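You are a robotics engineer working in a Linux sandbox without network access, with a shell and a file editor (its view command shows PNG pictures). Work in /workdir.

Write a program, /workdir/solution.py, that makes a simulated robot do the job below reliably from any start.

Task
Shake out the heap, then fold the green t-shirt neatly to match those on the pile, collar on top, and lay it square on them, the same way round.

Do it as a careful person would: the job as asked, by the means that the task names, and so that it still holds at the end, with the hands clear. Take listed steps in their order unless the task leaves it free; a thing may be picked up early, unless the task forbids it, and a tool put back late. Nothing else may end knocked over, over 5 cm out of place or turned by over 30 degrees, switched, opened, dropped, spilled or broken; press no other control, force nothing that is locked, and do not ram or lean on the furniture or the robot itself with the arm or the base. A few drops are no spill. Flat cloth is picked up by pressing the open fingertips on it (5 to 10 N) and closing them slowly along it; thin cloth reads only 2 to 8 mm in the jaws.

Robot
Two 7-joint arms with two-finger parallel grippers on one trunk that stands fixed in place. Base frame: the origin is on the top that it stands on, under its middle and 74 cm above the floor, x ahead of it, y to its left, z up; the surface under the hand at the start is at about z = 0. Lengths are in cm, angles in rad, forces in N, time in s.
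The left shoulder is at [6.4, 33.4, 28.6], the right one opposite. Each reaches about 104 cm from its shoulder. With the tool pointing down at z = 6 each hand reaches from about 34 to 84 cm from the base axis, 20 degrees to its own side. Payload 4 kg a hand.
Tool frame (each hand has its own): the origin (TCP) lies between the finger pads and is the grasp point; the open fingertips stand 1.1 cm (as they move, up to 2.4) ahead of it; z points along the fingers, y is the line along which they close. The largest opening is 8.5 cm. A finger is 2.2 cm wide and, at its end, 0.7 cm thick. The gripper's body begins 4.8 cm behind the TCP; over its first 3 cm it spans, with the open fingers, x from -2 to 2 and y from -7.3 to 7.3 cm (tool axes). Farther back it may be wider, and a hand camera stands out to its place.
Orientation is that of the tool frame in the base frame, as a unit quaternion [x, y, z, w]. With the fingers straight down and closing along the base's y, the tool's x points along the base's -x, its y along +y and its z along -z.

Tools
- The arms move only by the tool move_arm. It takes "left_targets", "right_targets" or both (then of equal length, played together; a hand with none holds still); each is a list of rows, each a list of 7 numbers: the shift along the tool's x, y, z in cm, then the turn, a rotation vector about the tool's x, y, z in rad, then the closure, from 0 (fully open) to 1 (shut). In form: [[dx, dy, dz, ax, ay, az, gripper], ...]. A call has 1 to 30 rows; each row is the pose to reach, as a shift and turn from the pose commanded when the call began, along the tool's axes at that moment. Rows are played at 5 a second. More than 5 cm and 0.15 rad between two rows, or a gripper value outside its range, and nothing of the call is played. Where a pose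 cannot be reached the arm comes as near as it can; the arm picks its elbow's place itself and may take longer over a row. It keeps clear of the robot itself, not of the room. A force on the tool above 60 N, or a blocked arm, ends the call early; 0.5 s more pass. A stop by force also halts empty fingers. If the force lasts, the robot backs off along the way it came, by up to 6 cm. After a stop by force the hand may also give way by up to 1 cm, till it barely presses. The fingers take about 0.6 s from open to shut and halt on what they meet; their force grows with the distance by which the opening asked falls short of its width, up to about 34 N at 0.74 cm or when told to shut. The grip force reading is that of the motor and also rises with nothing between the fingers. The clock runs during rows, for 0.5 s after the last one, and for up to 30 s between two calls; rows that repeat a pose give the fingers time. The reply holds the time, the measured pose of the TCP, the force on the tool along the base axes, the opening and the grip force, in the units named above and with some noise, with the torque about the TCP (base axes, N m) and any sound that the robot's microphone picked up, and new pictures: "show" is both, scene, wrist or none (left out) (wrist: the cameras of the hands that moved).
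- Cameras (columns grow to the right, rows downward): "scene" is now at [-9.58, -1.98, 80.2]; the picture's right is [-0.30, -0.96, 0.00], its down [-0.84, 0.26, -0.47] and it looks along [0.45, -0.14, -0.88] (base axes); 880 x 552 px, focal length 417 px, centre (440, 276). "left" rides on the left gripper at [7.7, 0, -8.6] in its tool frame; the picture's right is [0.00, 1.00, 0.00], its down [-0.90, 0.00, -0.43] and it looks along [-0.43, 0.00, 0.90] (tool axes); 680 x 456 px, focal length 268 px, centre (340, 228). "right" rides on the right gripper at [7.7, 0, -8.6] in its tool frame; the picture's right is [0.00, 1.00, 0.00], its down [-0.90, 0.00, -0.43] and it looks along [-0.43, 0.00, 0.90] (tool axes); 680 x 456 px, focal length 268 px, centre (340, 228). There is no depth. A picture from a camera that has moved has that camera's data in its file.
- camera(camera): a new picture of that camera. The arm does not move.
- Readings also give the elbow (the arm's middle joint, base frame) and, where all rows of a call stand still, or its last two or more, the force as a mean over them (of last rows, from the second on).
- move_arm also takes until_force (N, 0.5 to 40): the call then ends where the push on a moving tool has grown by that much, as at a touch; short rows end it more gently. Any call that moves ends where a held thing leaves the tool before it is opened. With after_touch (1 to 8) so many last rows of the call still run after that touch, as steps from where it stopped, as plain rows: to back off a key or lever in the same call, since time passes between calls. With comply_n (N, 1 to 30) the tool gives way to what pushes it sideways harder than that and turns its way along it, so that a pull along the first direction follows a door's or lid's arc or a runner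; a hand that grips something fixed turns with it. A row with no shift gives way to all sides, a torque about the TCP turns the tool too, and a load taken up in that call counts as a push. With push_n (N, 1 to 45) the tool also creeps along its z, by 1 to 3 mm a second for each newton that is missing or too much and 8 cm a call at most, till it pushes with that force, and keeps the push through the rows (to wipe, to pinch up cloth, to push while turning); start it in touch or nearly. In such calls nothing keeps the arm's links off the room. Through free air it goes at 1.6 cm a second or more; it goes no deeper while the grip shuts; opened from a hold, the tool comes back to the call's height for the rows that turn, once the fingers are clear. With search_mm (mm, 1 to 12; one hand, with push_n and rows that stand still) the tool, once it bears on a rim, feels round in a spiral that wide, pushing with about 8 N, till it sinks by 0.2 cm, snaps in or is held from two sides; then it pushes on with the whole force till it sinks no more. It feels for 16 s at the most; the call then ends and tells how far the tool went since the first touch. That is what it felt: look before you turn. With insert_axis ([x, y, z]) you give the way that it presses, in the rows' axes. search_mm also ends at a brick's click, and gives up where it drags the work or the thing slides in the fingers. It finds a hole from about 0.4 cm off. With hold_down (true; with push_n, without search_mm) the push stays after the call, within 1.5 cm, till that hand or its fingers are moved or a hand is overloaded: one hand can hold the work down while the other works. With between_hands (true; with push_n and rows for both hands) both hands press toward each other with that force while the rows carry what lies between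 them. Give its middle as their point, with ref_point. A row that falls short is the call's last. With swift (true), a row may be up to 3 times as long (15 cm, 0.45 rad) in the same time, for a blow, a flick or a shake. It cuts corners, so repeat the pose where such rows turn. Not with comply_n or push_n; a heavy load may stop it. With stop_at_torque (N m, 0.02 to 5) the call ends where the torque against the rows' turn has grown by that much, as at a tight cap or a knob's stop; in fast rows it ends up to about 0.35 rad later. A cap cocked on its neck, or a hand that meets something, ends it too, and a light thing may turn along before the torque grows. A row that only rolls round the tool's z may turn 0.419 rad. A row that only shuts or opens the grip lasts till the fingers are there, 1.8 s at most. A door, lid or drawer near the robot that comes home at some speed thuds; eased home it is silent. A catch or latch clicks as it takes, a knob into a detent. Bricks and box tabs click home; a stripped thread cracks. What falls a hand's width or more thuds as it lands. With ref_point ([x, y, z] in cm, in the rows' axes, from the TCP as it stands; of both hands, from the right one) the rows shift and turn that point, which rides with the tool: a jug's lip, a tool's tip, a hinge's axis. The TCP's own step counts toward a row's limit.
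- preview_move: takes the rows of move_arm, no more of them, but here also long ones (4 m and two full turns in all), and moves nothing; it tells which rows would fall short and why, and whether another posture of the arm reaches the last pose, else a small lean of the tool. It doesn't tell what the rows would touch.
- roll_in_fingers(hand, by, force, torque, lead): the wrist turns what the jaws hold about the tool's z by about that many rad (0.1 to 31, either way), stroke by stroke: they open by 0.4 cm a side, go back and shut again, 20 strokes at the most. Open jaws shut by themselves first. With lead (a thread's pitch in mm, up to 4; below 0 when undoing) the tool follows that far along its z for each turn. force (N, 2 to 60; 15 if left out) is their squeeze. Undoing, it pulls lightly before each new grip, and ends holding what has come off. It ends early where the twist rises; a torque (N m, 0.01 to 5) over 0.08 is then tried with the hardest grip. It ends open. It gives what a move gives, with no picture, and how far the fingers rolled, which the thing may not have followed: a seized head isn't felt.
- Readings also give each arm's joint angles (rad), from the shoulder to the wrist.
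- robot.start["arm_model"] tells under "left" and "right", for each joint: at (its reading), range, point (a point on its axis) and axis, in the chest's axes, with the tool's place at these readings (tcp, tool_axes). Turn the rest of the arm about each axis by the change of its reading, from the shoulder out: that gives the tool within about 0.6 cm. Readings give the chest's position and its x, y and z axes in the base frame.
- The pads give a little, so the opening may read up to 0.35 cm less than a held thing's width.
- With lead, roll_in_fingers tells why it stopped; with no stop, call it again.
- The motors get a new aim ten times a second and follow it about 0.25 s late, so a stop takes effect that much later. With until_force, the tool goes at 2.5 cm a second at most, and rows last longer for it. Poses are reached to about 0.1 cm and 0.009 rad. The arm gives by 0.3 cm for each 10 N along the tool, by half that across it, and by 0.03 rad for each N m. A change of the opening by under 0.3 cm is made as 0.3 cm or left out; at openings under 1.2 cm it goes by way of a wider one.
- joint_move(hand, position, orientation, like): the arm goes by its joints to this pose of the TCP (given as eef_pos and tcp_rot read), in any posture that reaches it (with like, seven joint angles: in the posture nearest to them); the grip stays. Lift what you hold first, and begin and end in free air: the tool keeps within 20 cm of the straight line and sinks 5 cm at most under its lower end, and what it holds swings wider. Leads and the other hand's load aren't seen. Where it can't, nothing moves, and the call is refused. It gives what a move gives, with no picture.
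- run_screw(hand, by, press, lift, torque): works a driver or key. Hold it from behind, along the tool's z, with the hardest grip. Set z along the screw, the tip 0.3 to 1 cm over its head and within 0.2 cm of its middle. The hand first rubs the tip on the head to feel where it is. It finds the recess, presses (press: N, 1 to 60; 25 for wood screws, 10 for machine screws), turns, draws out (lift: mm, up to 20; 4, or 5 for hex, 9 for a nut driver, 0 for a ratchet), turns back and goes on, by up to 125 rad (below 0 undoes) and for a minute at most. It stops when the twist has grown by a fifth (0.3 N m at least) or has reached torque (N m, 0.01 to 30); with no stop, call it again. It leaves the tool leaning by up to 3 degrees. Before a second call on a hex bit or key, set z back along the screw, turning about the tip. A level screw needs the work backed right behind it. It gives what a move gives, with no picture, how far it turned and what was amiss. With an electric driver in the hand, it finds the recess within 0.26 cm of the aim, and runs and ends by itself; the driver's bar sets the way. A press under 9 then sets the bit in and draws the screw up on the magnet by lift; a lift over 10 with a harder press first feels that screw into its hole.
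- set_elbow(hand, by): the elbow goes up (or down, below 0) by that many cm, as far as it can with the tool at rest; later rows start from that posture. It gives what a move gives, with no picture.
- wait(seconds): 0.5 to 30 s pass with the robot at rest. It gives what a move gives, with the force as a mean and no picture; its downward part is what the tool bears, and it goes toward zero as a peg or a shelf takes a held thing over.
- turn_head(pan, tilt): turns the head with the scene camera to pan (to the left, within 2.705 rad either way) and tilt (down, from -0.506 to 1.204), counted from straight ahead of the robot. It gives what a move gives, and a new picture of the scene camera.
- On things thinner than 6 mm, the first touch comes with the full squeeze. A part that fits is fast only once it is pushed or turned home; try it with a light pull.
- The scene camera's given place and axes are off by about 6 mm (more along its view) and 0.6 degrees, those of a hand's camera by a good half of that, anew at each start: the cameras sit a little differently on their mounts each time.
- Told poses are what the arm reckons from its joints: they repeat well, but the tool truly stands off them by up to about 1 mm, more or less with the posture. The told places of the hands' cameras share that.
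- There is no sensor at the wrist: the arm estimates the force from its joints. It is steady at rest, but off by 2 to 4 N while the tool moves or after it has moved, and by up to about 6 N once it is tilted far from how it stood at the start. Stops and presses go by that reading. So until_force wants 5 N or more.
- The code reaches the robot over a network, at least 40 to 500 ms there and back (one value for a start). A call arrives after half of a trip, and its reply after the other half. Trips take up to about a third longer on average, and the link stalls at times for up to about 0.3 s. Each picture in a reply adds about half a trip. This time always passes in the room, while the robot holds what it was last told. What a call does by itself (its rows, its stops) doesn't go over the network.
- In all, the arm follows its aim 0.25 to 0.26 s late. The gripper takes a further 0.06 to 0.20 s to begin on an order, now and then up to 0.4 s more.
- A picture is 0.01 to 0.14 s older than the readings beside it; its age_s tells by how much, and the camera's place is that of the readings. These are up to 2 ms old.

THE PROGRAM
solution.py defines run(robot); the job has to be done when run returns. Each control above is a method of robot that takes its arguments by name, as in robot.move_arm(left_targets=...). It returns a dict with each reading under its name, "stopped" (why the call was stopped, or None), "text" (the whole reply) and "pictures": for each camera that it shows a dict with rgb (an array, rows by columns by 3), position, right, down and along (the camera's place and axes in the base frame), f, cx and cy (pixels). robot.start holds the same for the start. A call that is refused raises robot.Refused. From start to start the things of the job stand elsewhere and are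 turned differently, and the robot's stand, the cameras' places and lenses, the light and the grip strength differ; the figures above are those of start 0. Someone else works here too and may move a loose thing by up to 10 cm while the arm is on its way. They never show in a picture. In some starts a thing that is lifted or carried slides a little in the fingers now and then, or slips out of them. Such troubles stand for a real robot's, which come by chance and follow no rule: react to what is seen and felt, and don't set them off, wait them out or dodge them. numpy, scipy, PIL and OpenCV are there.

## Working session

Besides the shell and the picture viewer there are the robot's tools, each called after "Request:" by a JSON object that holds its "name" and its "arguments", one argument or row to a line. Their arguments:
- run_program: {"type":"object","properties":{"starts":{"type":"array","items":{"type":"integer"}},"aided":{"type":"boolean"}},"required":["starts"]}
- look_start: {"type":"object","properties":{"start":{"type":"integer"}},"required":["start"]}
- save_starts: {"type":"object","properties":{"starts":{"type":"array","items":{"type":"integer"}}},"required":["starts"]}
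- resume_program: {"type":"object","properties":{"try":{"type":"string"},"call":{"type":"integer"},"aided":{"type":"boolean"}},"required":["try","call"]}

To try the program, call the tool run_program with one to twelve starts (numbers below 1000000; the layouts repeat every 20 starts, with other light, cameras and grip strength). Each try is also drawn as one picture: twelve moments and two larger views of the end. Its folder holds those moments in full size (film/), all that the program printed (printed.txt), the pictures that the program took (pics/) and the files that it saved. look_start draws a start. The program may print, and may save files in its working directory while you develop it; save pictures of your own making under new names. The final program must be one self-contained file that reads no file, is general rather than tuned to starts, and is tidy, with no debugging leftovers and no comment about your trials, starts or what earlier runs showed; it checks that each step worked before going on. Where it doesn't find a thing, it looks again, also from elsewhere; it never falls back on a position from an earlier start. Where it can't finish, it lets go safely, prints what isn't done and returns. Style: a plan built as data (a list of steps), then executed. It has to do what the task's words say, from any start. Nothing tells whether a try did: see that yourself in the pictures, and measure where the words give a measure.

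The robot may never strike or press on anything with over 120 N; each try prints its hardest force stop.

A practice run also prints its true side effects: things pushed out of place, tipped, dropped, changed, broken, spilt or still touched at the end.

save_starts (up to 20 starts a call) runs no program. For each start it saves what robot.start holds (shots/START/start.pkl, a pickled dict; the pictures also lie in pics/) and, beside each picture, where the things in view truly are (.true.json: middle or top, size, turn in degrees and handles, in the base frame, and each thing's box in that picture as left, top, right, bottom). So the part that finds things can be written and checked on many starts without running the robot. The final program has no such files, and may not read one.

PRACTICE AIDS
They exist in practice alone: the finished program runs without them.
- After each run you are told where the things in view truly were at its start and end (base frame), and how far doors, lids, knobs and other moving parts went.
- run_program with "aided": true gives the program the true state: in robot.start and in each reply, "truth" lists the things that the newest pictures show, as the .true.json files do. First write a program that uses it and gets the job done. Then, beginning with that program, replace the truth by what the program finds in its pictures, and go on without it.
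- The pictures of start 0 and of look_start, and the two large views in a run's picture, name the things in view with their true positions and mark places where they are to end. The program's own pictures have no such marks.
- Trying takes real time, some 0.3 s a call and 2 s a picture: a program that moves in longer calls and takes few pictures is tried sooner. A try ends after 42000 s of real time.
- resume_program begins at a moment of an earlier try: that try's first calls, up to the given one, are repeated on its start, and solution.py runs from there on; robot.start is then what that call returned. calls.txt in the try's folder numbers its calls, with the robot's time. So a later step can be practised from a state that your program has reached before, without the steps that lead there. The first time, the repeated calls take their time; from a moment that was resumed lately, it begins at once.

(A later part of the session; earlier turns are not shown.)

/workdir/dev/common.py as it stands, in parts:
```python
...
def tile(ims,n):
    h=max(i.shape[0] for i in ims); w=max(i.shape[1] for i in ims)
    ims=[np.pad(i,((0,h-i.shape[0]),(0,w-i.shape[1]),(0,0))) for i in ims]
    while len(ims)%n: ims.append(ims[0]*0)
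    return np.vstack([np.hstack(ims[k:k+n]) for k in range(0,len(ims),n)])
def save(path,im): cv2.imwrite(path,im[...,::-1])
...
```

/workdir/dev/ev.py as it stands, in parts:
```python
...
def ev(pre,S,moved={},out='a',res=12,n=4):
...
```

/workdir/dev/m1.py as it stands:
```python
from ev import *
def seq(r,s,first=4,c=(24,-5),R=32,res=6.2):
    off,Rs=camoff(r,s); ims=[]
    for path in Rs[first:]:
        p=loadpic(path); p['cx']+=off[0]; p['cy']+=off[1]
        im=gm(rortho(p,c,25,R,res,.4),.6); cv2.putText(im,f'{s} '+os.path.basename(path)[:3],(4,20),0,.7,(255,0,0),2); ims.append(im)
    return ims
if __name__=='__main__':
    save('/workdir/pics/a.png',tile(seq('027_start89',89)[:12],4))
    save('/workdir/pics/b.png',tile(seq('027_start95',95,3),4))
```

Request:
{"name": "run_program", "arguments": {
  "starts": [85,86,87,88,90,91,92,93,94,109,115,116]
}}

```text
start 85: the program ran to its end; ended at 226 s after 73 calls; force stops 0; side effects: none; picture: runs/031_start85/film.png
truly, at the start (base frame, cm): green club t-shirt middle [17.9, -14.0, 3.4], its own corners (two of the hem, then the upper outer ends) [[20.9, -6.6, 0.1], [18.7, -13.4, 0.1], [7.0, -13.7, 0.1], [27.2, -12.7, 0.1]], the middle of its top edge [11.8, -20.7, 0.8], 20% lying open; folded green t-shirt middle [45.2, -24.5, 5.2], turned 124.0 degrees; folded green t-shirt middle [43.8, -24.3, 3.1], turned 126.0 degrees; folded green t-shirt middle [44.7, -24.5, 1.0], turned 123.0 degrees
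truly, at the end (base frame, cm): green club t-shirt middle [48.2, -23.6, 7.9], its own corners (two of the hem, then the upper outer ends) [[45.2, -20.0, 6.9], [48.5, -27.9, 7.4], [46.7, -28.0, 7.7], [44.0, -21.3, 6.7]], the middle of its top edge [37.5, -30.4, 6.4], 27% lying open; folded green t-shirt middle [45.2, -24.5, 5.2], turned 124.0 degrees; folded green t-shirt middle [43.8, -24.3, 3.1], turned 126.0 degrees; folded green t-shirt middle [44.7, -24.5, 1.0], turned 123.0 degrees
Could not get it square on the pile: the shirt does not lie square on the pile.
Not done: get it square on the pile.

start 86: the program ran to its end; ended at 224 s after 73 calls; force stops 0; side effects: none; picture: runs/031_start86/film.png
truly, at the start (base frame, cm): green club t-shirt middle [24.2, -16.9, 3.4], its own corners (two of the hem, then the upper outer ends) [[26.4, -9.2, 0.1], [24.9, -16.3, 0.1], [13.3, -17.9, 0.1], [33.3, -14.6, 0.1]], the middle of its top edge [18.9, -24.2, 0.8], 20% lying open; folded green t-shirt middle [38.1, -32.8, 5.2], turned 117.0 degrees; folded green t-shirt middle [37.0, -32.9, 3.1], turned 118.0 degrees; folded green t-shirt middle [37.9, -33.2, 1.0], turned 116.0 degrees
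truly, at the end (base frame, cm): green club t-shirt middle [38.7, -32.8, 7.7], its own corners (two of the hem, then the upper outer ends) [[32.0, -35.3, 6.4], [29.6, -33.4, 6.7], [38.1, -36.1, 8.4], [35.8, -29.9, 6.5]], the middle of its top edge [29.5, -37.3, 6.6], 28% lying open; folded green t-shirt middle [38.1, -32.8, 5.2], turned 117.0 degrees; folded green t-shirt middle [37.0, -32.9, 3.1], turned 118.0 degrees; folded green t-shirt middle [37.9, -33.2, 1.0], turned 116.0 degrees
The shirt lies folded on the pile.

start 87: the program ran to its end; ended at 220 s after 72 calls; force stops 0; side effects: none; picture: runs/031_start87/film.png
truly, at the start (base frame, cm): green club t-shirt middle [28.4, -11.8, 3.4], its own corners (two of the hem, then the upper outer ends) [[33.9, -6.1, 0.1], [29.3, -11.6, 0.1], [18.3, -7.6, 0.1], [37.5, -14.0, 0.1]], the middle of its top edge [20.3, -15.8, 0.8], 20% lying open; folded green t-shirt middle [46.0, -32.2, 5.2], turned 152.0 degrees; folded green t-shirt middle [45.3, -33.1, 3.1], turned 153.0 degrees; folded green t-shirt middle [46.2, -33.0, 1.0], turned 151.0 degrees
truly, at the end (base frame, cm): green club t-shirt middle [46.5, -31.6, 7.8], its own corners (two of the hem, then the upper outer ends) [[45.5, -38.7, 6.5], [37.7, -38.1, 6.8], [47.8, -35.4, 7.8], [44.4, -31.0, 6.3]], the middle of its top edge [40.9, -40.7, 6.7], 27% lying open; folded green t-shirt middle [46.0, -32.2, 5.2], turned 152.0 degrees; folded green t-shirt middle [45.3, -33.1, 3.1], turned 153.0 degrees; folded green t-shirt middle [46.2, -33.0, 1.0], turned 151.0 degrees
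The shirt lies folded on the pile.

start 88: the program ran to its end; ended at 240 s after 76 calls; force stops 0; side effects: none; picture: runs/031_start88/film.png
truly, at the start (base frame, cm): green club t-shirt middle [-0.8, 15.7, 3.4], its own corners (two of the hem, then the upper outer ends) [[5.2, 21.0, 0.1], [0.1, 15.9, 0.1], [-10.4, 20.9, 0.1], [8.1, 12.7, 0.1]], the middle of its top edge [-9.3, 12.5, 0.8], 20% lying open; folded green t-shirt middle [22.3, -3.0, 5.2], turned 146.0 degrees; folded green t-shirt middle [21.8, -4.2, 3.1], turned 147.0 degrees; folded green t-shirt middle [22.6, -4.1, 1.0], turned 144.0 degrees
truly, at the end (base frame, cm): green club t-shirt middle [22.8, -1.8, 7.4], its own corners (two of the hem, then the upper outer ends) [[18.7, -8.8, 6.4], [13.8, -5.2, 6.4], [22.4, -1.9, 6.9], [18.9, -1.2, 6.3]], the middle of its top edge [17.4, -11.3, 6.8], 29% lying open; folded green t-shirt middle [22.3, -3.0, 5.2], turned 146.0 degrees; folded green t-shirt middle [21.8, -4.2, 3.1], turned 147.0 degrees; folded green t-shirt middle [22.6, -4.1, 1.0], turned 144.0 degrees
The shirt lies folded on the pile.

start 90: the program ran to its end; ended at 209 s after 72 calls; force stops 0; side effects: none; picture: runs/031_start90/film.png
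truly, at the start (base frame, cm): green club t-shirt middle [17.2, -10.0, 3.4], its own corners (two of the hem, then the upper outer ends) [[24.1, -5.9, 0.1], [18.1, -10.0, 0.1], [8.7, -3.1, 0.1], [25.3, -14.6, 0.1]], the middle of its top edge [8.3, -11.5, 0.8], 20% lying open; folded green t-shirt middle [44.9, -30.9, 5.2], turned 140.0 degrees; folded green t-shirt middle [44.3, -32.0, 3.1], turned 141.0 degrees; folded green t-shirt middle [44.9, -31.8, 1.0], turned 138.0 degrees
truly, at the end (base frame, cm): green club t-shirt middle [45.8, -30.5, 7.7], its own corners (two of the hem, then the upper outer ends) [[40.5, -37.1, 6.4], [37.7, -35.3, 7.1], [47.3, -32.9, 8.1], [45.9, -27.8, 6.6]], the middle of its top edge [38.4, -38.1, 6.6], 28% lying open; folded green t-shirt middle [44.9, -30.9, 5.2], turned 140.0 degrees; folded green t-shirt middle [44.3, -32.0, 3.1], turned 141.0 degrees; folded green t-shirt middle [44.9, -31.8, 1.0], turned 138.0 degrees
The shirt lies folded on the pile.

start 91: the program ran to its end; ended at 205 s after 72 calls; force stops 0; side effects: none; picture: runs/031_start91/film.png
truly, at the start (base frame, cm): green club t-shirt middle [29.6, -14.3, 3.4], its own corners (two of the hem, then the upper outer ends) [[32.3, -6.8, 0.1], [30.2, -13.7, 0.1], [18.6, -14.4, 0.1], [38.8, -12.6, 0.1]], the middle of its top edge [23.7, -21.2, 0.8], 20% lying open; folded green t-shirt middle [51.0, -27.7, 5.2], turned 121.0 degrees; folded green t-shirt middle [49.6, -27.6, 3.1], turned 122.0 degrees; folded green t-shirt middle [50.6, -27.9, 1.0], turned 120.0 degrees
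truly, at the end (base frame, cm): green club t-shirt middle [51.9, -27.5, 7.5], its own corners (two of the hem, then the upper outer ends) [[45.9, -30.7, 6.5], [40.9, -28.7, 6.9], [50.8, -30.6, 7.3], [50.7, -24.7, 6.3]], the middle of its top edge [42.6, -34.0, 6.7], 29% lying open; folded green t-shirt middle [51.0, -27.7, 5.2], turned 121.0 degrees; folded green t-shirt middle [49.6, -27.6, 3.1], turned 122.0 degrees; folded green t-shirt middle [50.6, -27.9, 1.0], turned 120.0 degrees
The shirt lies folded on the pile.

start 92: the program ran to its end; ended at 219 s after 76 calls; force stops 0; side effects: none; picture: runs/031_start92/film.png
truly, at the start (base frame, cm): green club t-shirt middle [27.5, -11.6, 3.4], its own corners (two of the hem, then the upper outer ends) [[30.7, -4.3, 0.1], [28.3, -11.1, 0.1], [16.6, -11.1, 0.1], [36.8, -10.5, 0.1]], the middle of its top edge [21.3, -18.1, 0.8], 20% lying open; folded green t-shirt middle [42.3, -28.6, 5.2], turned 162.0 degrees; folded green t-shirt middle [41.5, -29.2, 3.1], turned 163.0 degrees; folded green t-shirt middle [42.2, -28.8, 1.0], turned 161.0 degrees
truly, at the end (base frame, cm): green club t-shirt middle [42.1, -27.8, 7.6], its own corners (two of the hem, then the upper outer ends) [[39.8, -34.7, 6.4], [34.4, -35.5, 7.0], [43.5, -31.2, 7.5], [37.8, -26.2, 6.4]], the middle of its top edge [38.6, -38.4, 6.7], 28% lying open; folded green t-shirt middle [42.3, -28.6, 5.2], turned 162.0 degrees; folded green t-shirt middle [41.5, -29.2, 3.1], turned 163.0 degrees; folded green t-shirt middle [42.2, -28.8, 1.0], turned 161.0 degrees
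The shirt lies folded on the pile.

start 93: the program ran to its end; ended at 217 s after 73 calls; force stops 0; side effects: none; picture: runs/031_start93/film.png
truly, at the start (base frame, cm): green club t-shirt middle [21.3, -16.2, 3.4], its own corners (two of the hem, then the upper outer ends) [[27.1, -10.8, 0.1], [22.2, -16.0, 0.1], [11.5, -11.5, 0.1], [30.3, -18.9, 0.1]], the middle of its top edge [13.0, -19.7, 0.8], 20% lying open; folded green t-shirt middle [38.9, -32.8, 5.2], turned 141.0 degrees; folded green t-shirt middle [38.4, -34.0, 3.1], turned 142.0 degrees; folded green t-shirt middle [39.0, -33.8, 1.0], turned 140.0 degrees
truly, at the end (base frame, cm): green club t-shirt middle [39.0, -32.5, 7.5], its own corners (two of the hem, then the upper outer ends) [[34.6, -40.3, 6.4], [31.6, -37.3, 6.9], [40.1, -36.5, 7.1], [35.3, -30.7, 6.3]], the middle of its top edge [31.9, -41.4, 6.5], 28% lying open; folded green t-shirt middle [38.9, -32.8, 5.2], turned 141.0 degrees; folded green t-shirt middle [38.4, -34.0, 3.1], turned 142.0 degrees; folded green t-shirt middle [39.0, -33.8, 1.0], turned 140.0 degrees
The shirt lies folded on the pile.

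start 94: the program ran to its end; ended at 210 s after 74 calls; force stops 0; side effects: none; picture: runs/031_start94/film.png
truly, at the start (base frame, cm): green club t-shirt middle [25.7, -14.2, 3.4], its own corners (two of the hem, then the upper outer ends) [[27.8, -6.4, 0.1], [26.4, -13.5, 0.1], [14.8, -15.2, 0.1], [34.8, -11.7, 0.1]], the middle of its top edge [20.4, -21.5, 0.8], 20% lying open; folded green t-shirt middle [35.7, -33.7, 5.2], turned 154.0 degrees; folded green t-shirt middle [35.0, -34.5, 3.1], turned 155.0 degrees; folded green t-shirt middle [35.9, -34.3, 1.0], turned 153.0 degrees
truly, at the end (base frame, cm): green club t-shirt middle [36.0, -33.0, 7.6], its own corners (two of the hem, then the upper outer ends) [[32.9, -38.9, 6.4], [29.6, -39.9, 7.3], [38.2, -37.5, 7.9], [33.1, -33.2, 6.3]], the middle of its top edge [30.0, -42.3, 6.6], 28% lying open; folded green t-shirt middle [35.7, -33.7, 5.2], turned 154.0 degrees; folded green t-shirt middle [35.0, -34.5, 3.1], turned 155.0 degrees; folded green t-shirt middle [35.9, -34.3, 1.0], turned 153.0 degrees
The shirt lies folded on the pile.

start 109: the program ran to its end; ended at 212 s after 72 calls; force stops 0; side effects: none; picture: runs/031_start109/film.png
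truly, at the start (base frame, cm): green club t-shirt middle [25.0, -17.0, 3.4], its own corners (two of the hem, then the upper outer ends) [[28.7, -9.9, 0.1], [25.8, -16.5, 0.1], [14.1, -15.6, 0.1], [34.3, -16.6, 0.1]], the middle of its top edge [18.2, -23.0, 0.8], 20% lying open; folded green t-shirt middle [43.7, -25.0, 5.2], turned 141.0 degrees; folded green t-shirt middle [43.1, -26.2, 3.1], turned 142.0 degrees; folded green t-shirt middle [43.8, -25.9, 1.0], turned 139.0 degrees
truly, at the end (base frame, cm): green club t-shirt middle [43.9, -24.5, 7.7], its own corners (two of the hem, then the upper outer ends) [[38.7, -32.7, 6.4], [35.3, -31.2, 7.3], [45.6, -28.6, 7.2], [41.1, -22.1, 6.3]], the middle of its top edge [37.1, -32.3, 8.1], 26% lying open; folded green t-shirt middle [43.7, -25.0, 5.2], turned 141.0 degrees; folded green t-shirt middle [43.1, -26.2, 3.1], turned 142.0 degrees; folded green t-shirt middle [43.8, -25.9, 1.0], turned 139.0 degrees
The shirt lies folded on the pile.

start 115: the program ran to its end; ended at 217 s after 72 calls; force stops 0; side effects: none; picture: runs/031_start115/film.png
truly, at the start (base frame, cm): green club t-shirt middle [25.6, -14.1, 3.4], its own corners (two of the hem, then the upper outer ends) [[28.5, -6.6, 0.1], [26.4, -13.5, 0.1], [14.7, -14.0, 0.1], [34.9, -12.6, 0.1]], the middle of its top edge [19.7, -20.8, 0.8], 20% lying open; folded green t-shirt middle [41.5, -25.8, 5.2], turned 157.0 degrees; folded green t-shirt middle [40.7, -26.5, 3.1], turned 158.0 degrees; folded green t-shirt middle [41.6, -26.3, 1.0], turned 155.0 degrees
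truly, at the end (base frame, cm): green club t-shirt middle [41.5, -25.3, 7.5], its own corners (two of the hem, then the upper outer ends) [[39.6, -34.3, 6.4], [35.7, -32.6, 7.1], [44.6, -28.1, 7.9], [36.2, -24.8, 6.3]], the middle of its top edge [37.2, -35.4, 6.4], 27% lying open; folded green t-shirt middle [41.5, -25.8, 5.2], turned 157.0 degrees; folded green t-shirt middle [40.7, -26.5, 3.1], turned 158.0 degrees; folded green t-shirt middle [41.6, -26.3, 1.0], turned 155.0 degrees
The shirt lies folded on the pile.

start 116: the program ran to its end; ended at 208 s after 71 calls; force stops 0; side effects: none; picture: runs/031_start116/film.png
truly, at the start (base frame, cm): green club t-shirt middle [28.4, -9.5, 3.4], its own corners (two of the hem, then the upper outer ends) [[34.6, -4.3, 0.1], [29.4, -9.3, 0.1], [18.9, -4.1, 0.1], [37.2, -12.6, 0.1]], the middle of its top edge [19.9, -12.5, 0.8], 20% lying open; folded green t-shirt middle [40.4, -26.4, 5.2], turned 143.0 degrees; folded green t-shirt middle [39.9, -27.7, 3.1], turned 144.0 degrees; folded green t-shirt middle [40.6, -27.5, 1.0], turned 141.0 degrees
truly, at the end (base frame, cm): green club t-shirt middle [40.4, -25.9, 7.7], its own corners (two of the hem, then the upper outer ends) [[35.5, -33.8, 6.4], [34.5, -32.1, 6.6], [41.1, -30.3, 7.8], [35.8, -23.7, 6.3]], the middle of its top edge [34.4, -35.6, 6.4], 27% lying open; folded green t-shirt middle [40.4, -26.4, 5.2], turned 143.0 degrees; folded green t-shirt middle [39.9, -27.7, 3.1], turned 144.0 degrees; folded green t-shirt middle [40.6, -27.5, 1.0], turned 141.0 degrees
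The shirt lies folded on the pile.
```

```bash
cd /workdir/dev; python3 -c "from ev import *; ev('031',[85,86,87,88,90,91,92,93,94,109,115,116])"; cat > m9.py <<'E'
from m1 import *
save('/workdir/pics/b.png',tile(seq('031_start85',85,5,c=(28,-8),R=32,res=8),3))
E
python3 m9.py; cmp /workdir/solution.py final_031.py && echo same
```

```text
85 size 22.0x18.0 fold +0.0(max+2.5) collar -0.9(max-0.6) L -0.9(max-0.4) R -0.0(max+0.2) print aside -1.3 turn +3
86 size 21.6x18.7 fold -0.7(max-0.2) collar -0.5(max-0.2) L -0.6(max-0.4) R +0.4(max+0.5) print aside -1.1 turn -0
87 size 22.0x18.1 fold -0.4(max-0.2) collar -0.5(max-0.1) L -0.4(max-0.1) R -0.4(max+0.6) print aside -0.3 turn +0
88 size 21.3x20.1 fold -0.4(max+0.5) collar -1.2(max-0.9) L +0.9(max+1.2) R +0.2(max+0.6) print aside -1.3 turn +6
90 size 22.4x19.4 fold -0.1(max-0.0) collar -0.4(max-0.1) L -0.3(max-0.0) R +0.7(max+1.2) print aside -0.7 turn +1
91 size 22.5x19.4 fold +0.0(max+0.8) collar -0.4(max+0.2) L -0.1(max+0.1) R +0.6(max+0.9) print aside -1.2 turn +4
92 size 22.4x18.7 fold -0.5(max-0.3) collar +0.0(max+0.5) L +0.2(max+0.7) R -0.4(max+0.1) print aside -0.7 turn +3
93 size 22.5x18.8 fold -0.5(max-0.3) collar +0.1(max+0.3) L -0.2(max+0.1) R +0.2(max+0.8) print aside -0.7 turn +2
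94 size 22.2x19.0 fold -0.1(max+1.0) collar -0.6(max-0.1) L +0.0(max+0.4) R +0.1(max+0.7) print aside +0.2 turn -2
109 size 22.4x18.9 fold -0.3(max-0.0) collar -0.2(max+0.0) L +0.3(max+0.7) R -0.3(max+0.1) print aside -0.3 turn -2
115 size 22.1x18.3 fold -0.6(max-0.4) collar -0.2(max+0.1) L -0.2(max+0.0) R -0.5(max+0.4) print aside -0.4 turn +0
116 size 22.6x18.4 fold -0.5(max-0.2) collar +0.1(max+0.5) L +0.1(max+0.2) R -0.6(max-0.2) print aside -0.4 turn +2
saved
same
```

View /workdir/pics/a.png

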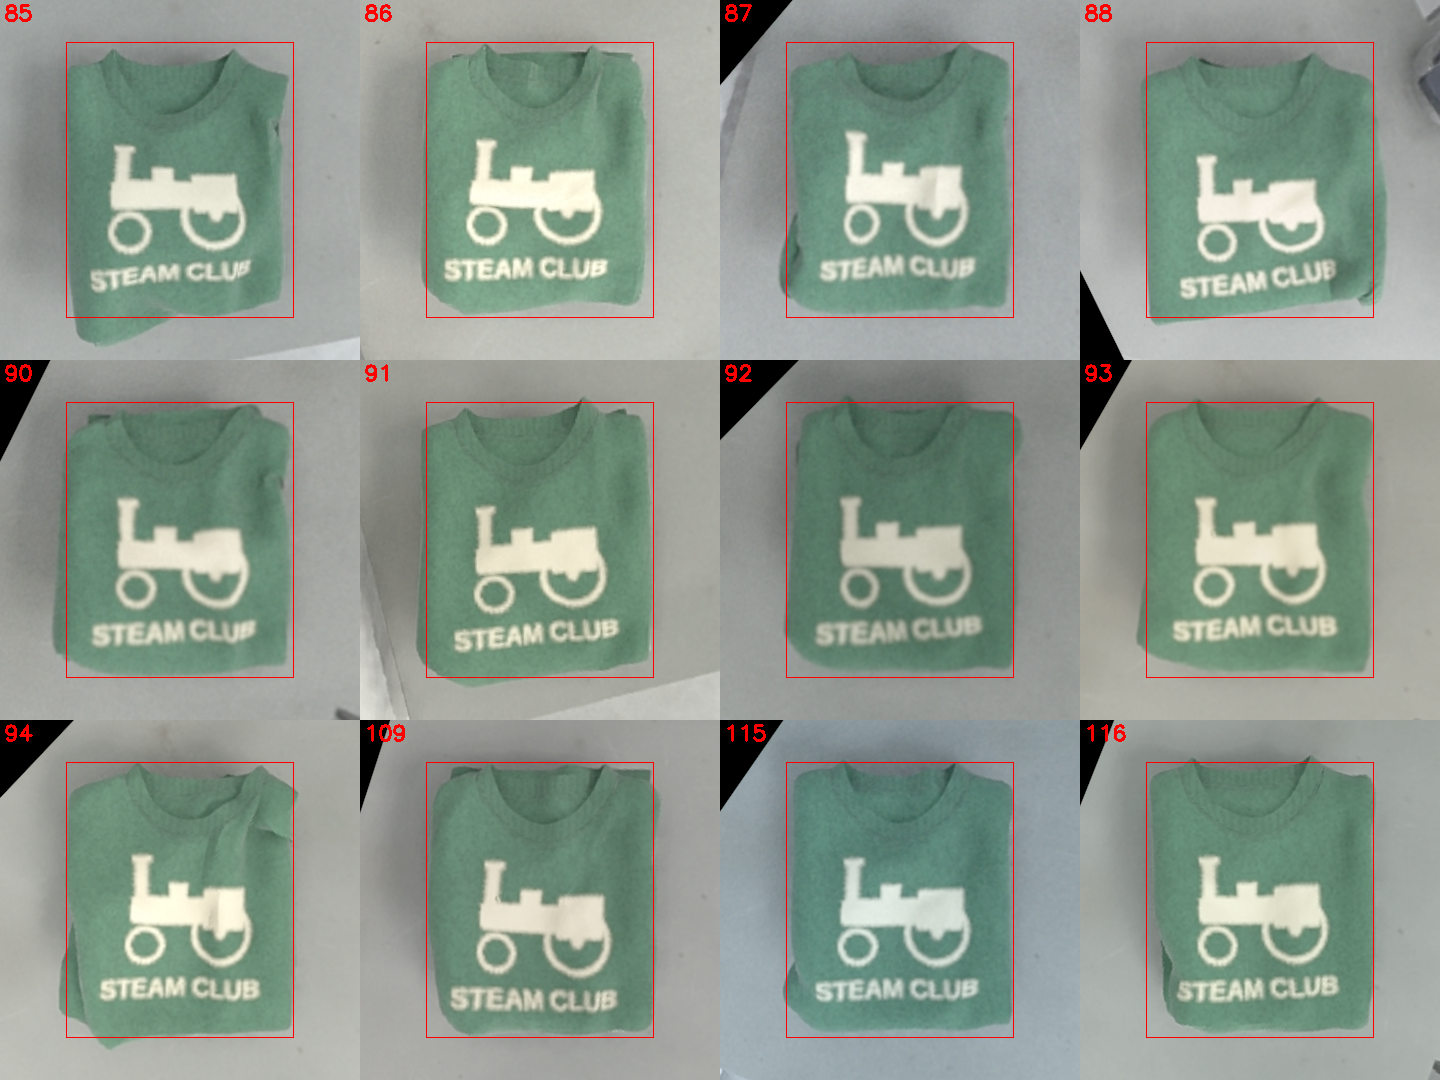

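View /workdir/pics/b.png

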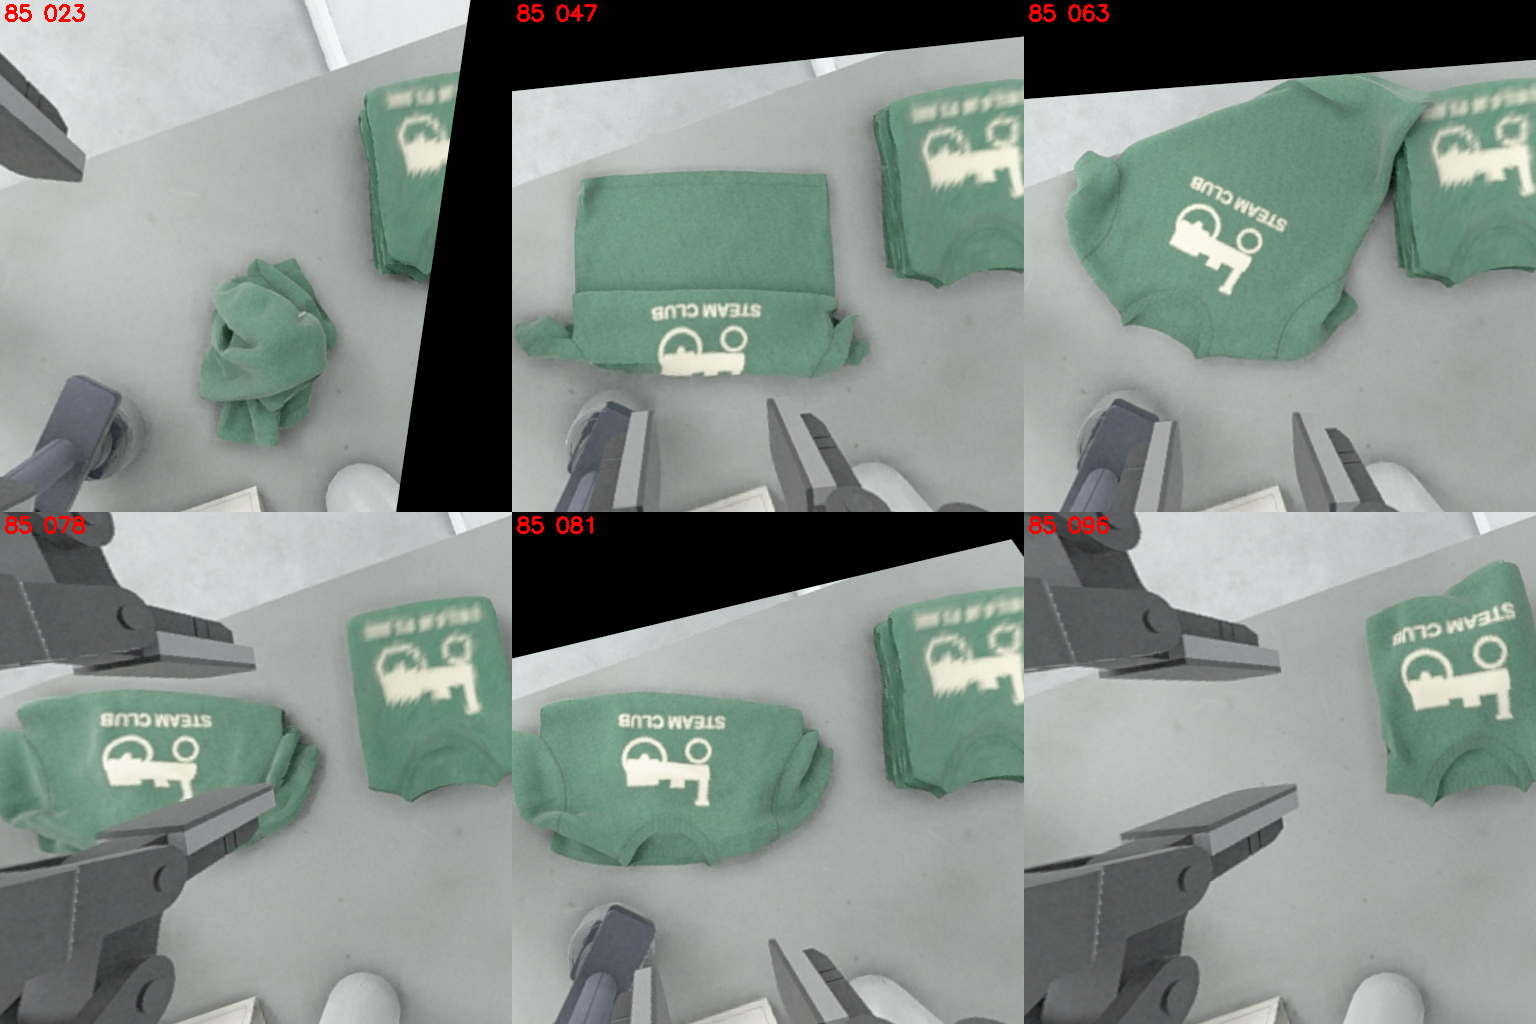

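```bash
cd /workdir/runs; grep -l "limit at 124" */log.txt; grep -h "limit at 124" */log.txt | head -1 | cut -c1-160; grep -l "passed its limit" */log.txt */printed.txt | tr '\n' ' '; cmp /workdir/solution.py 031_start85/solution.py && echo "solution.py is the tested file"
```

```text
012_start11/log.txt
#36 shake_out/pinch/travel move_arm rows=14 t=100.4 real=1643  stopped in row 11 (right hand): the force on the tool passed its limit at 124 N (the readings are
008_start2/log.txt 008_start6/log.txt 012_start11/log.txt 013_start9/log.txt solution.py is the tested file
```

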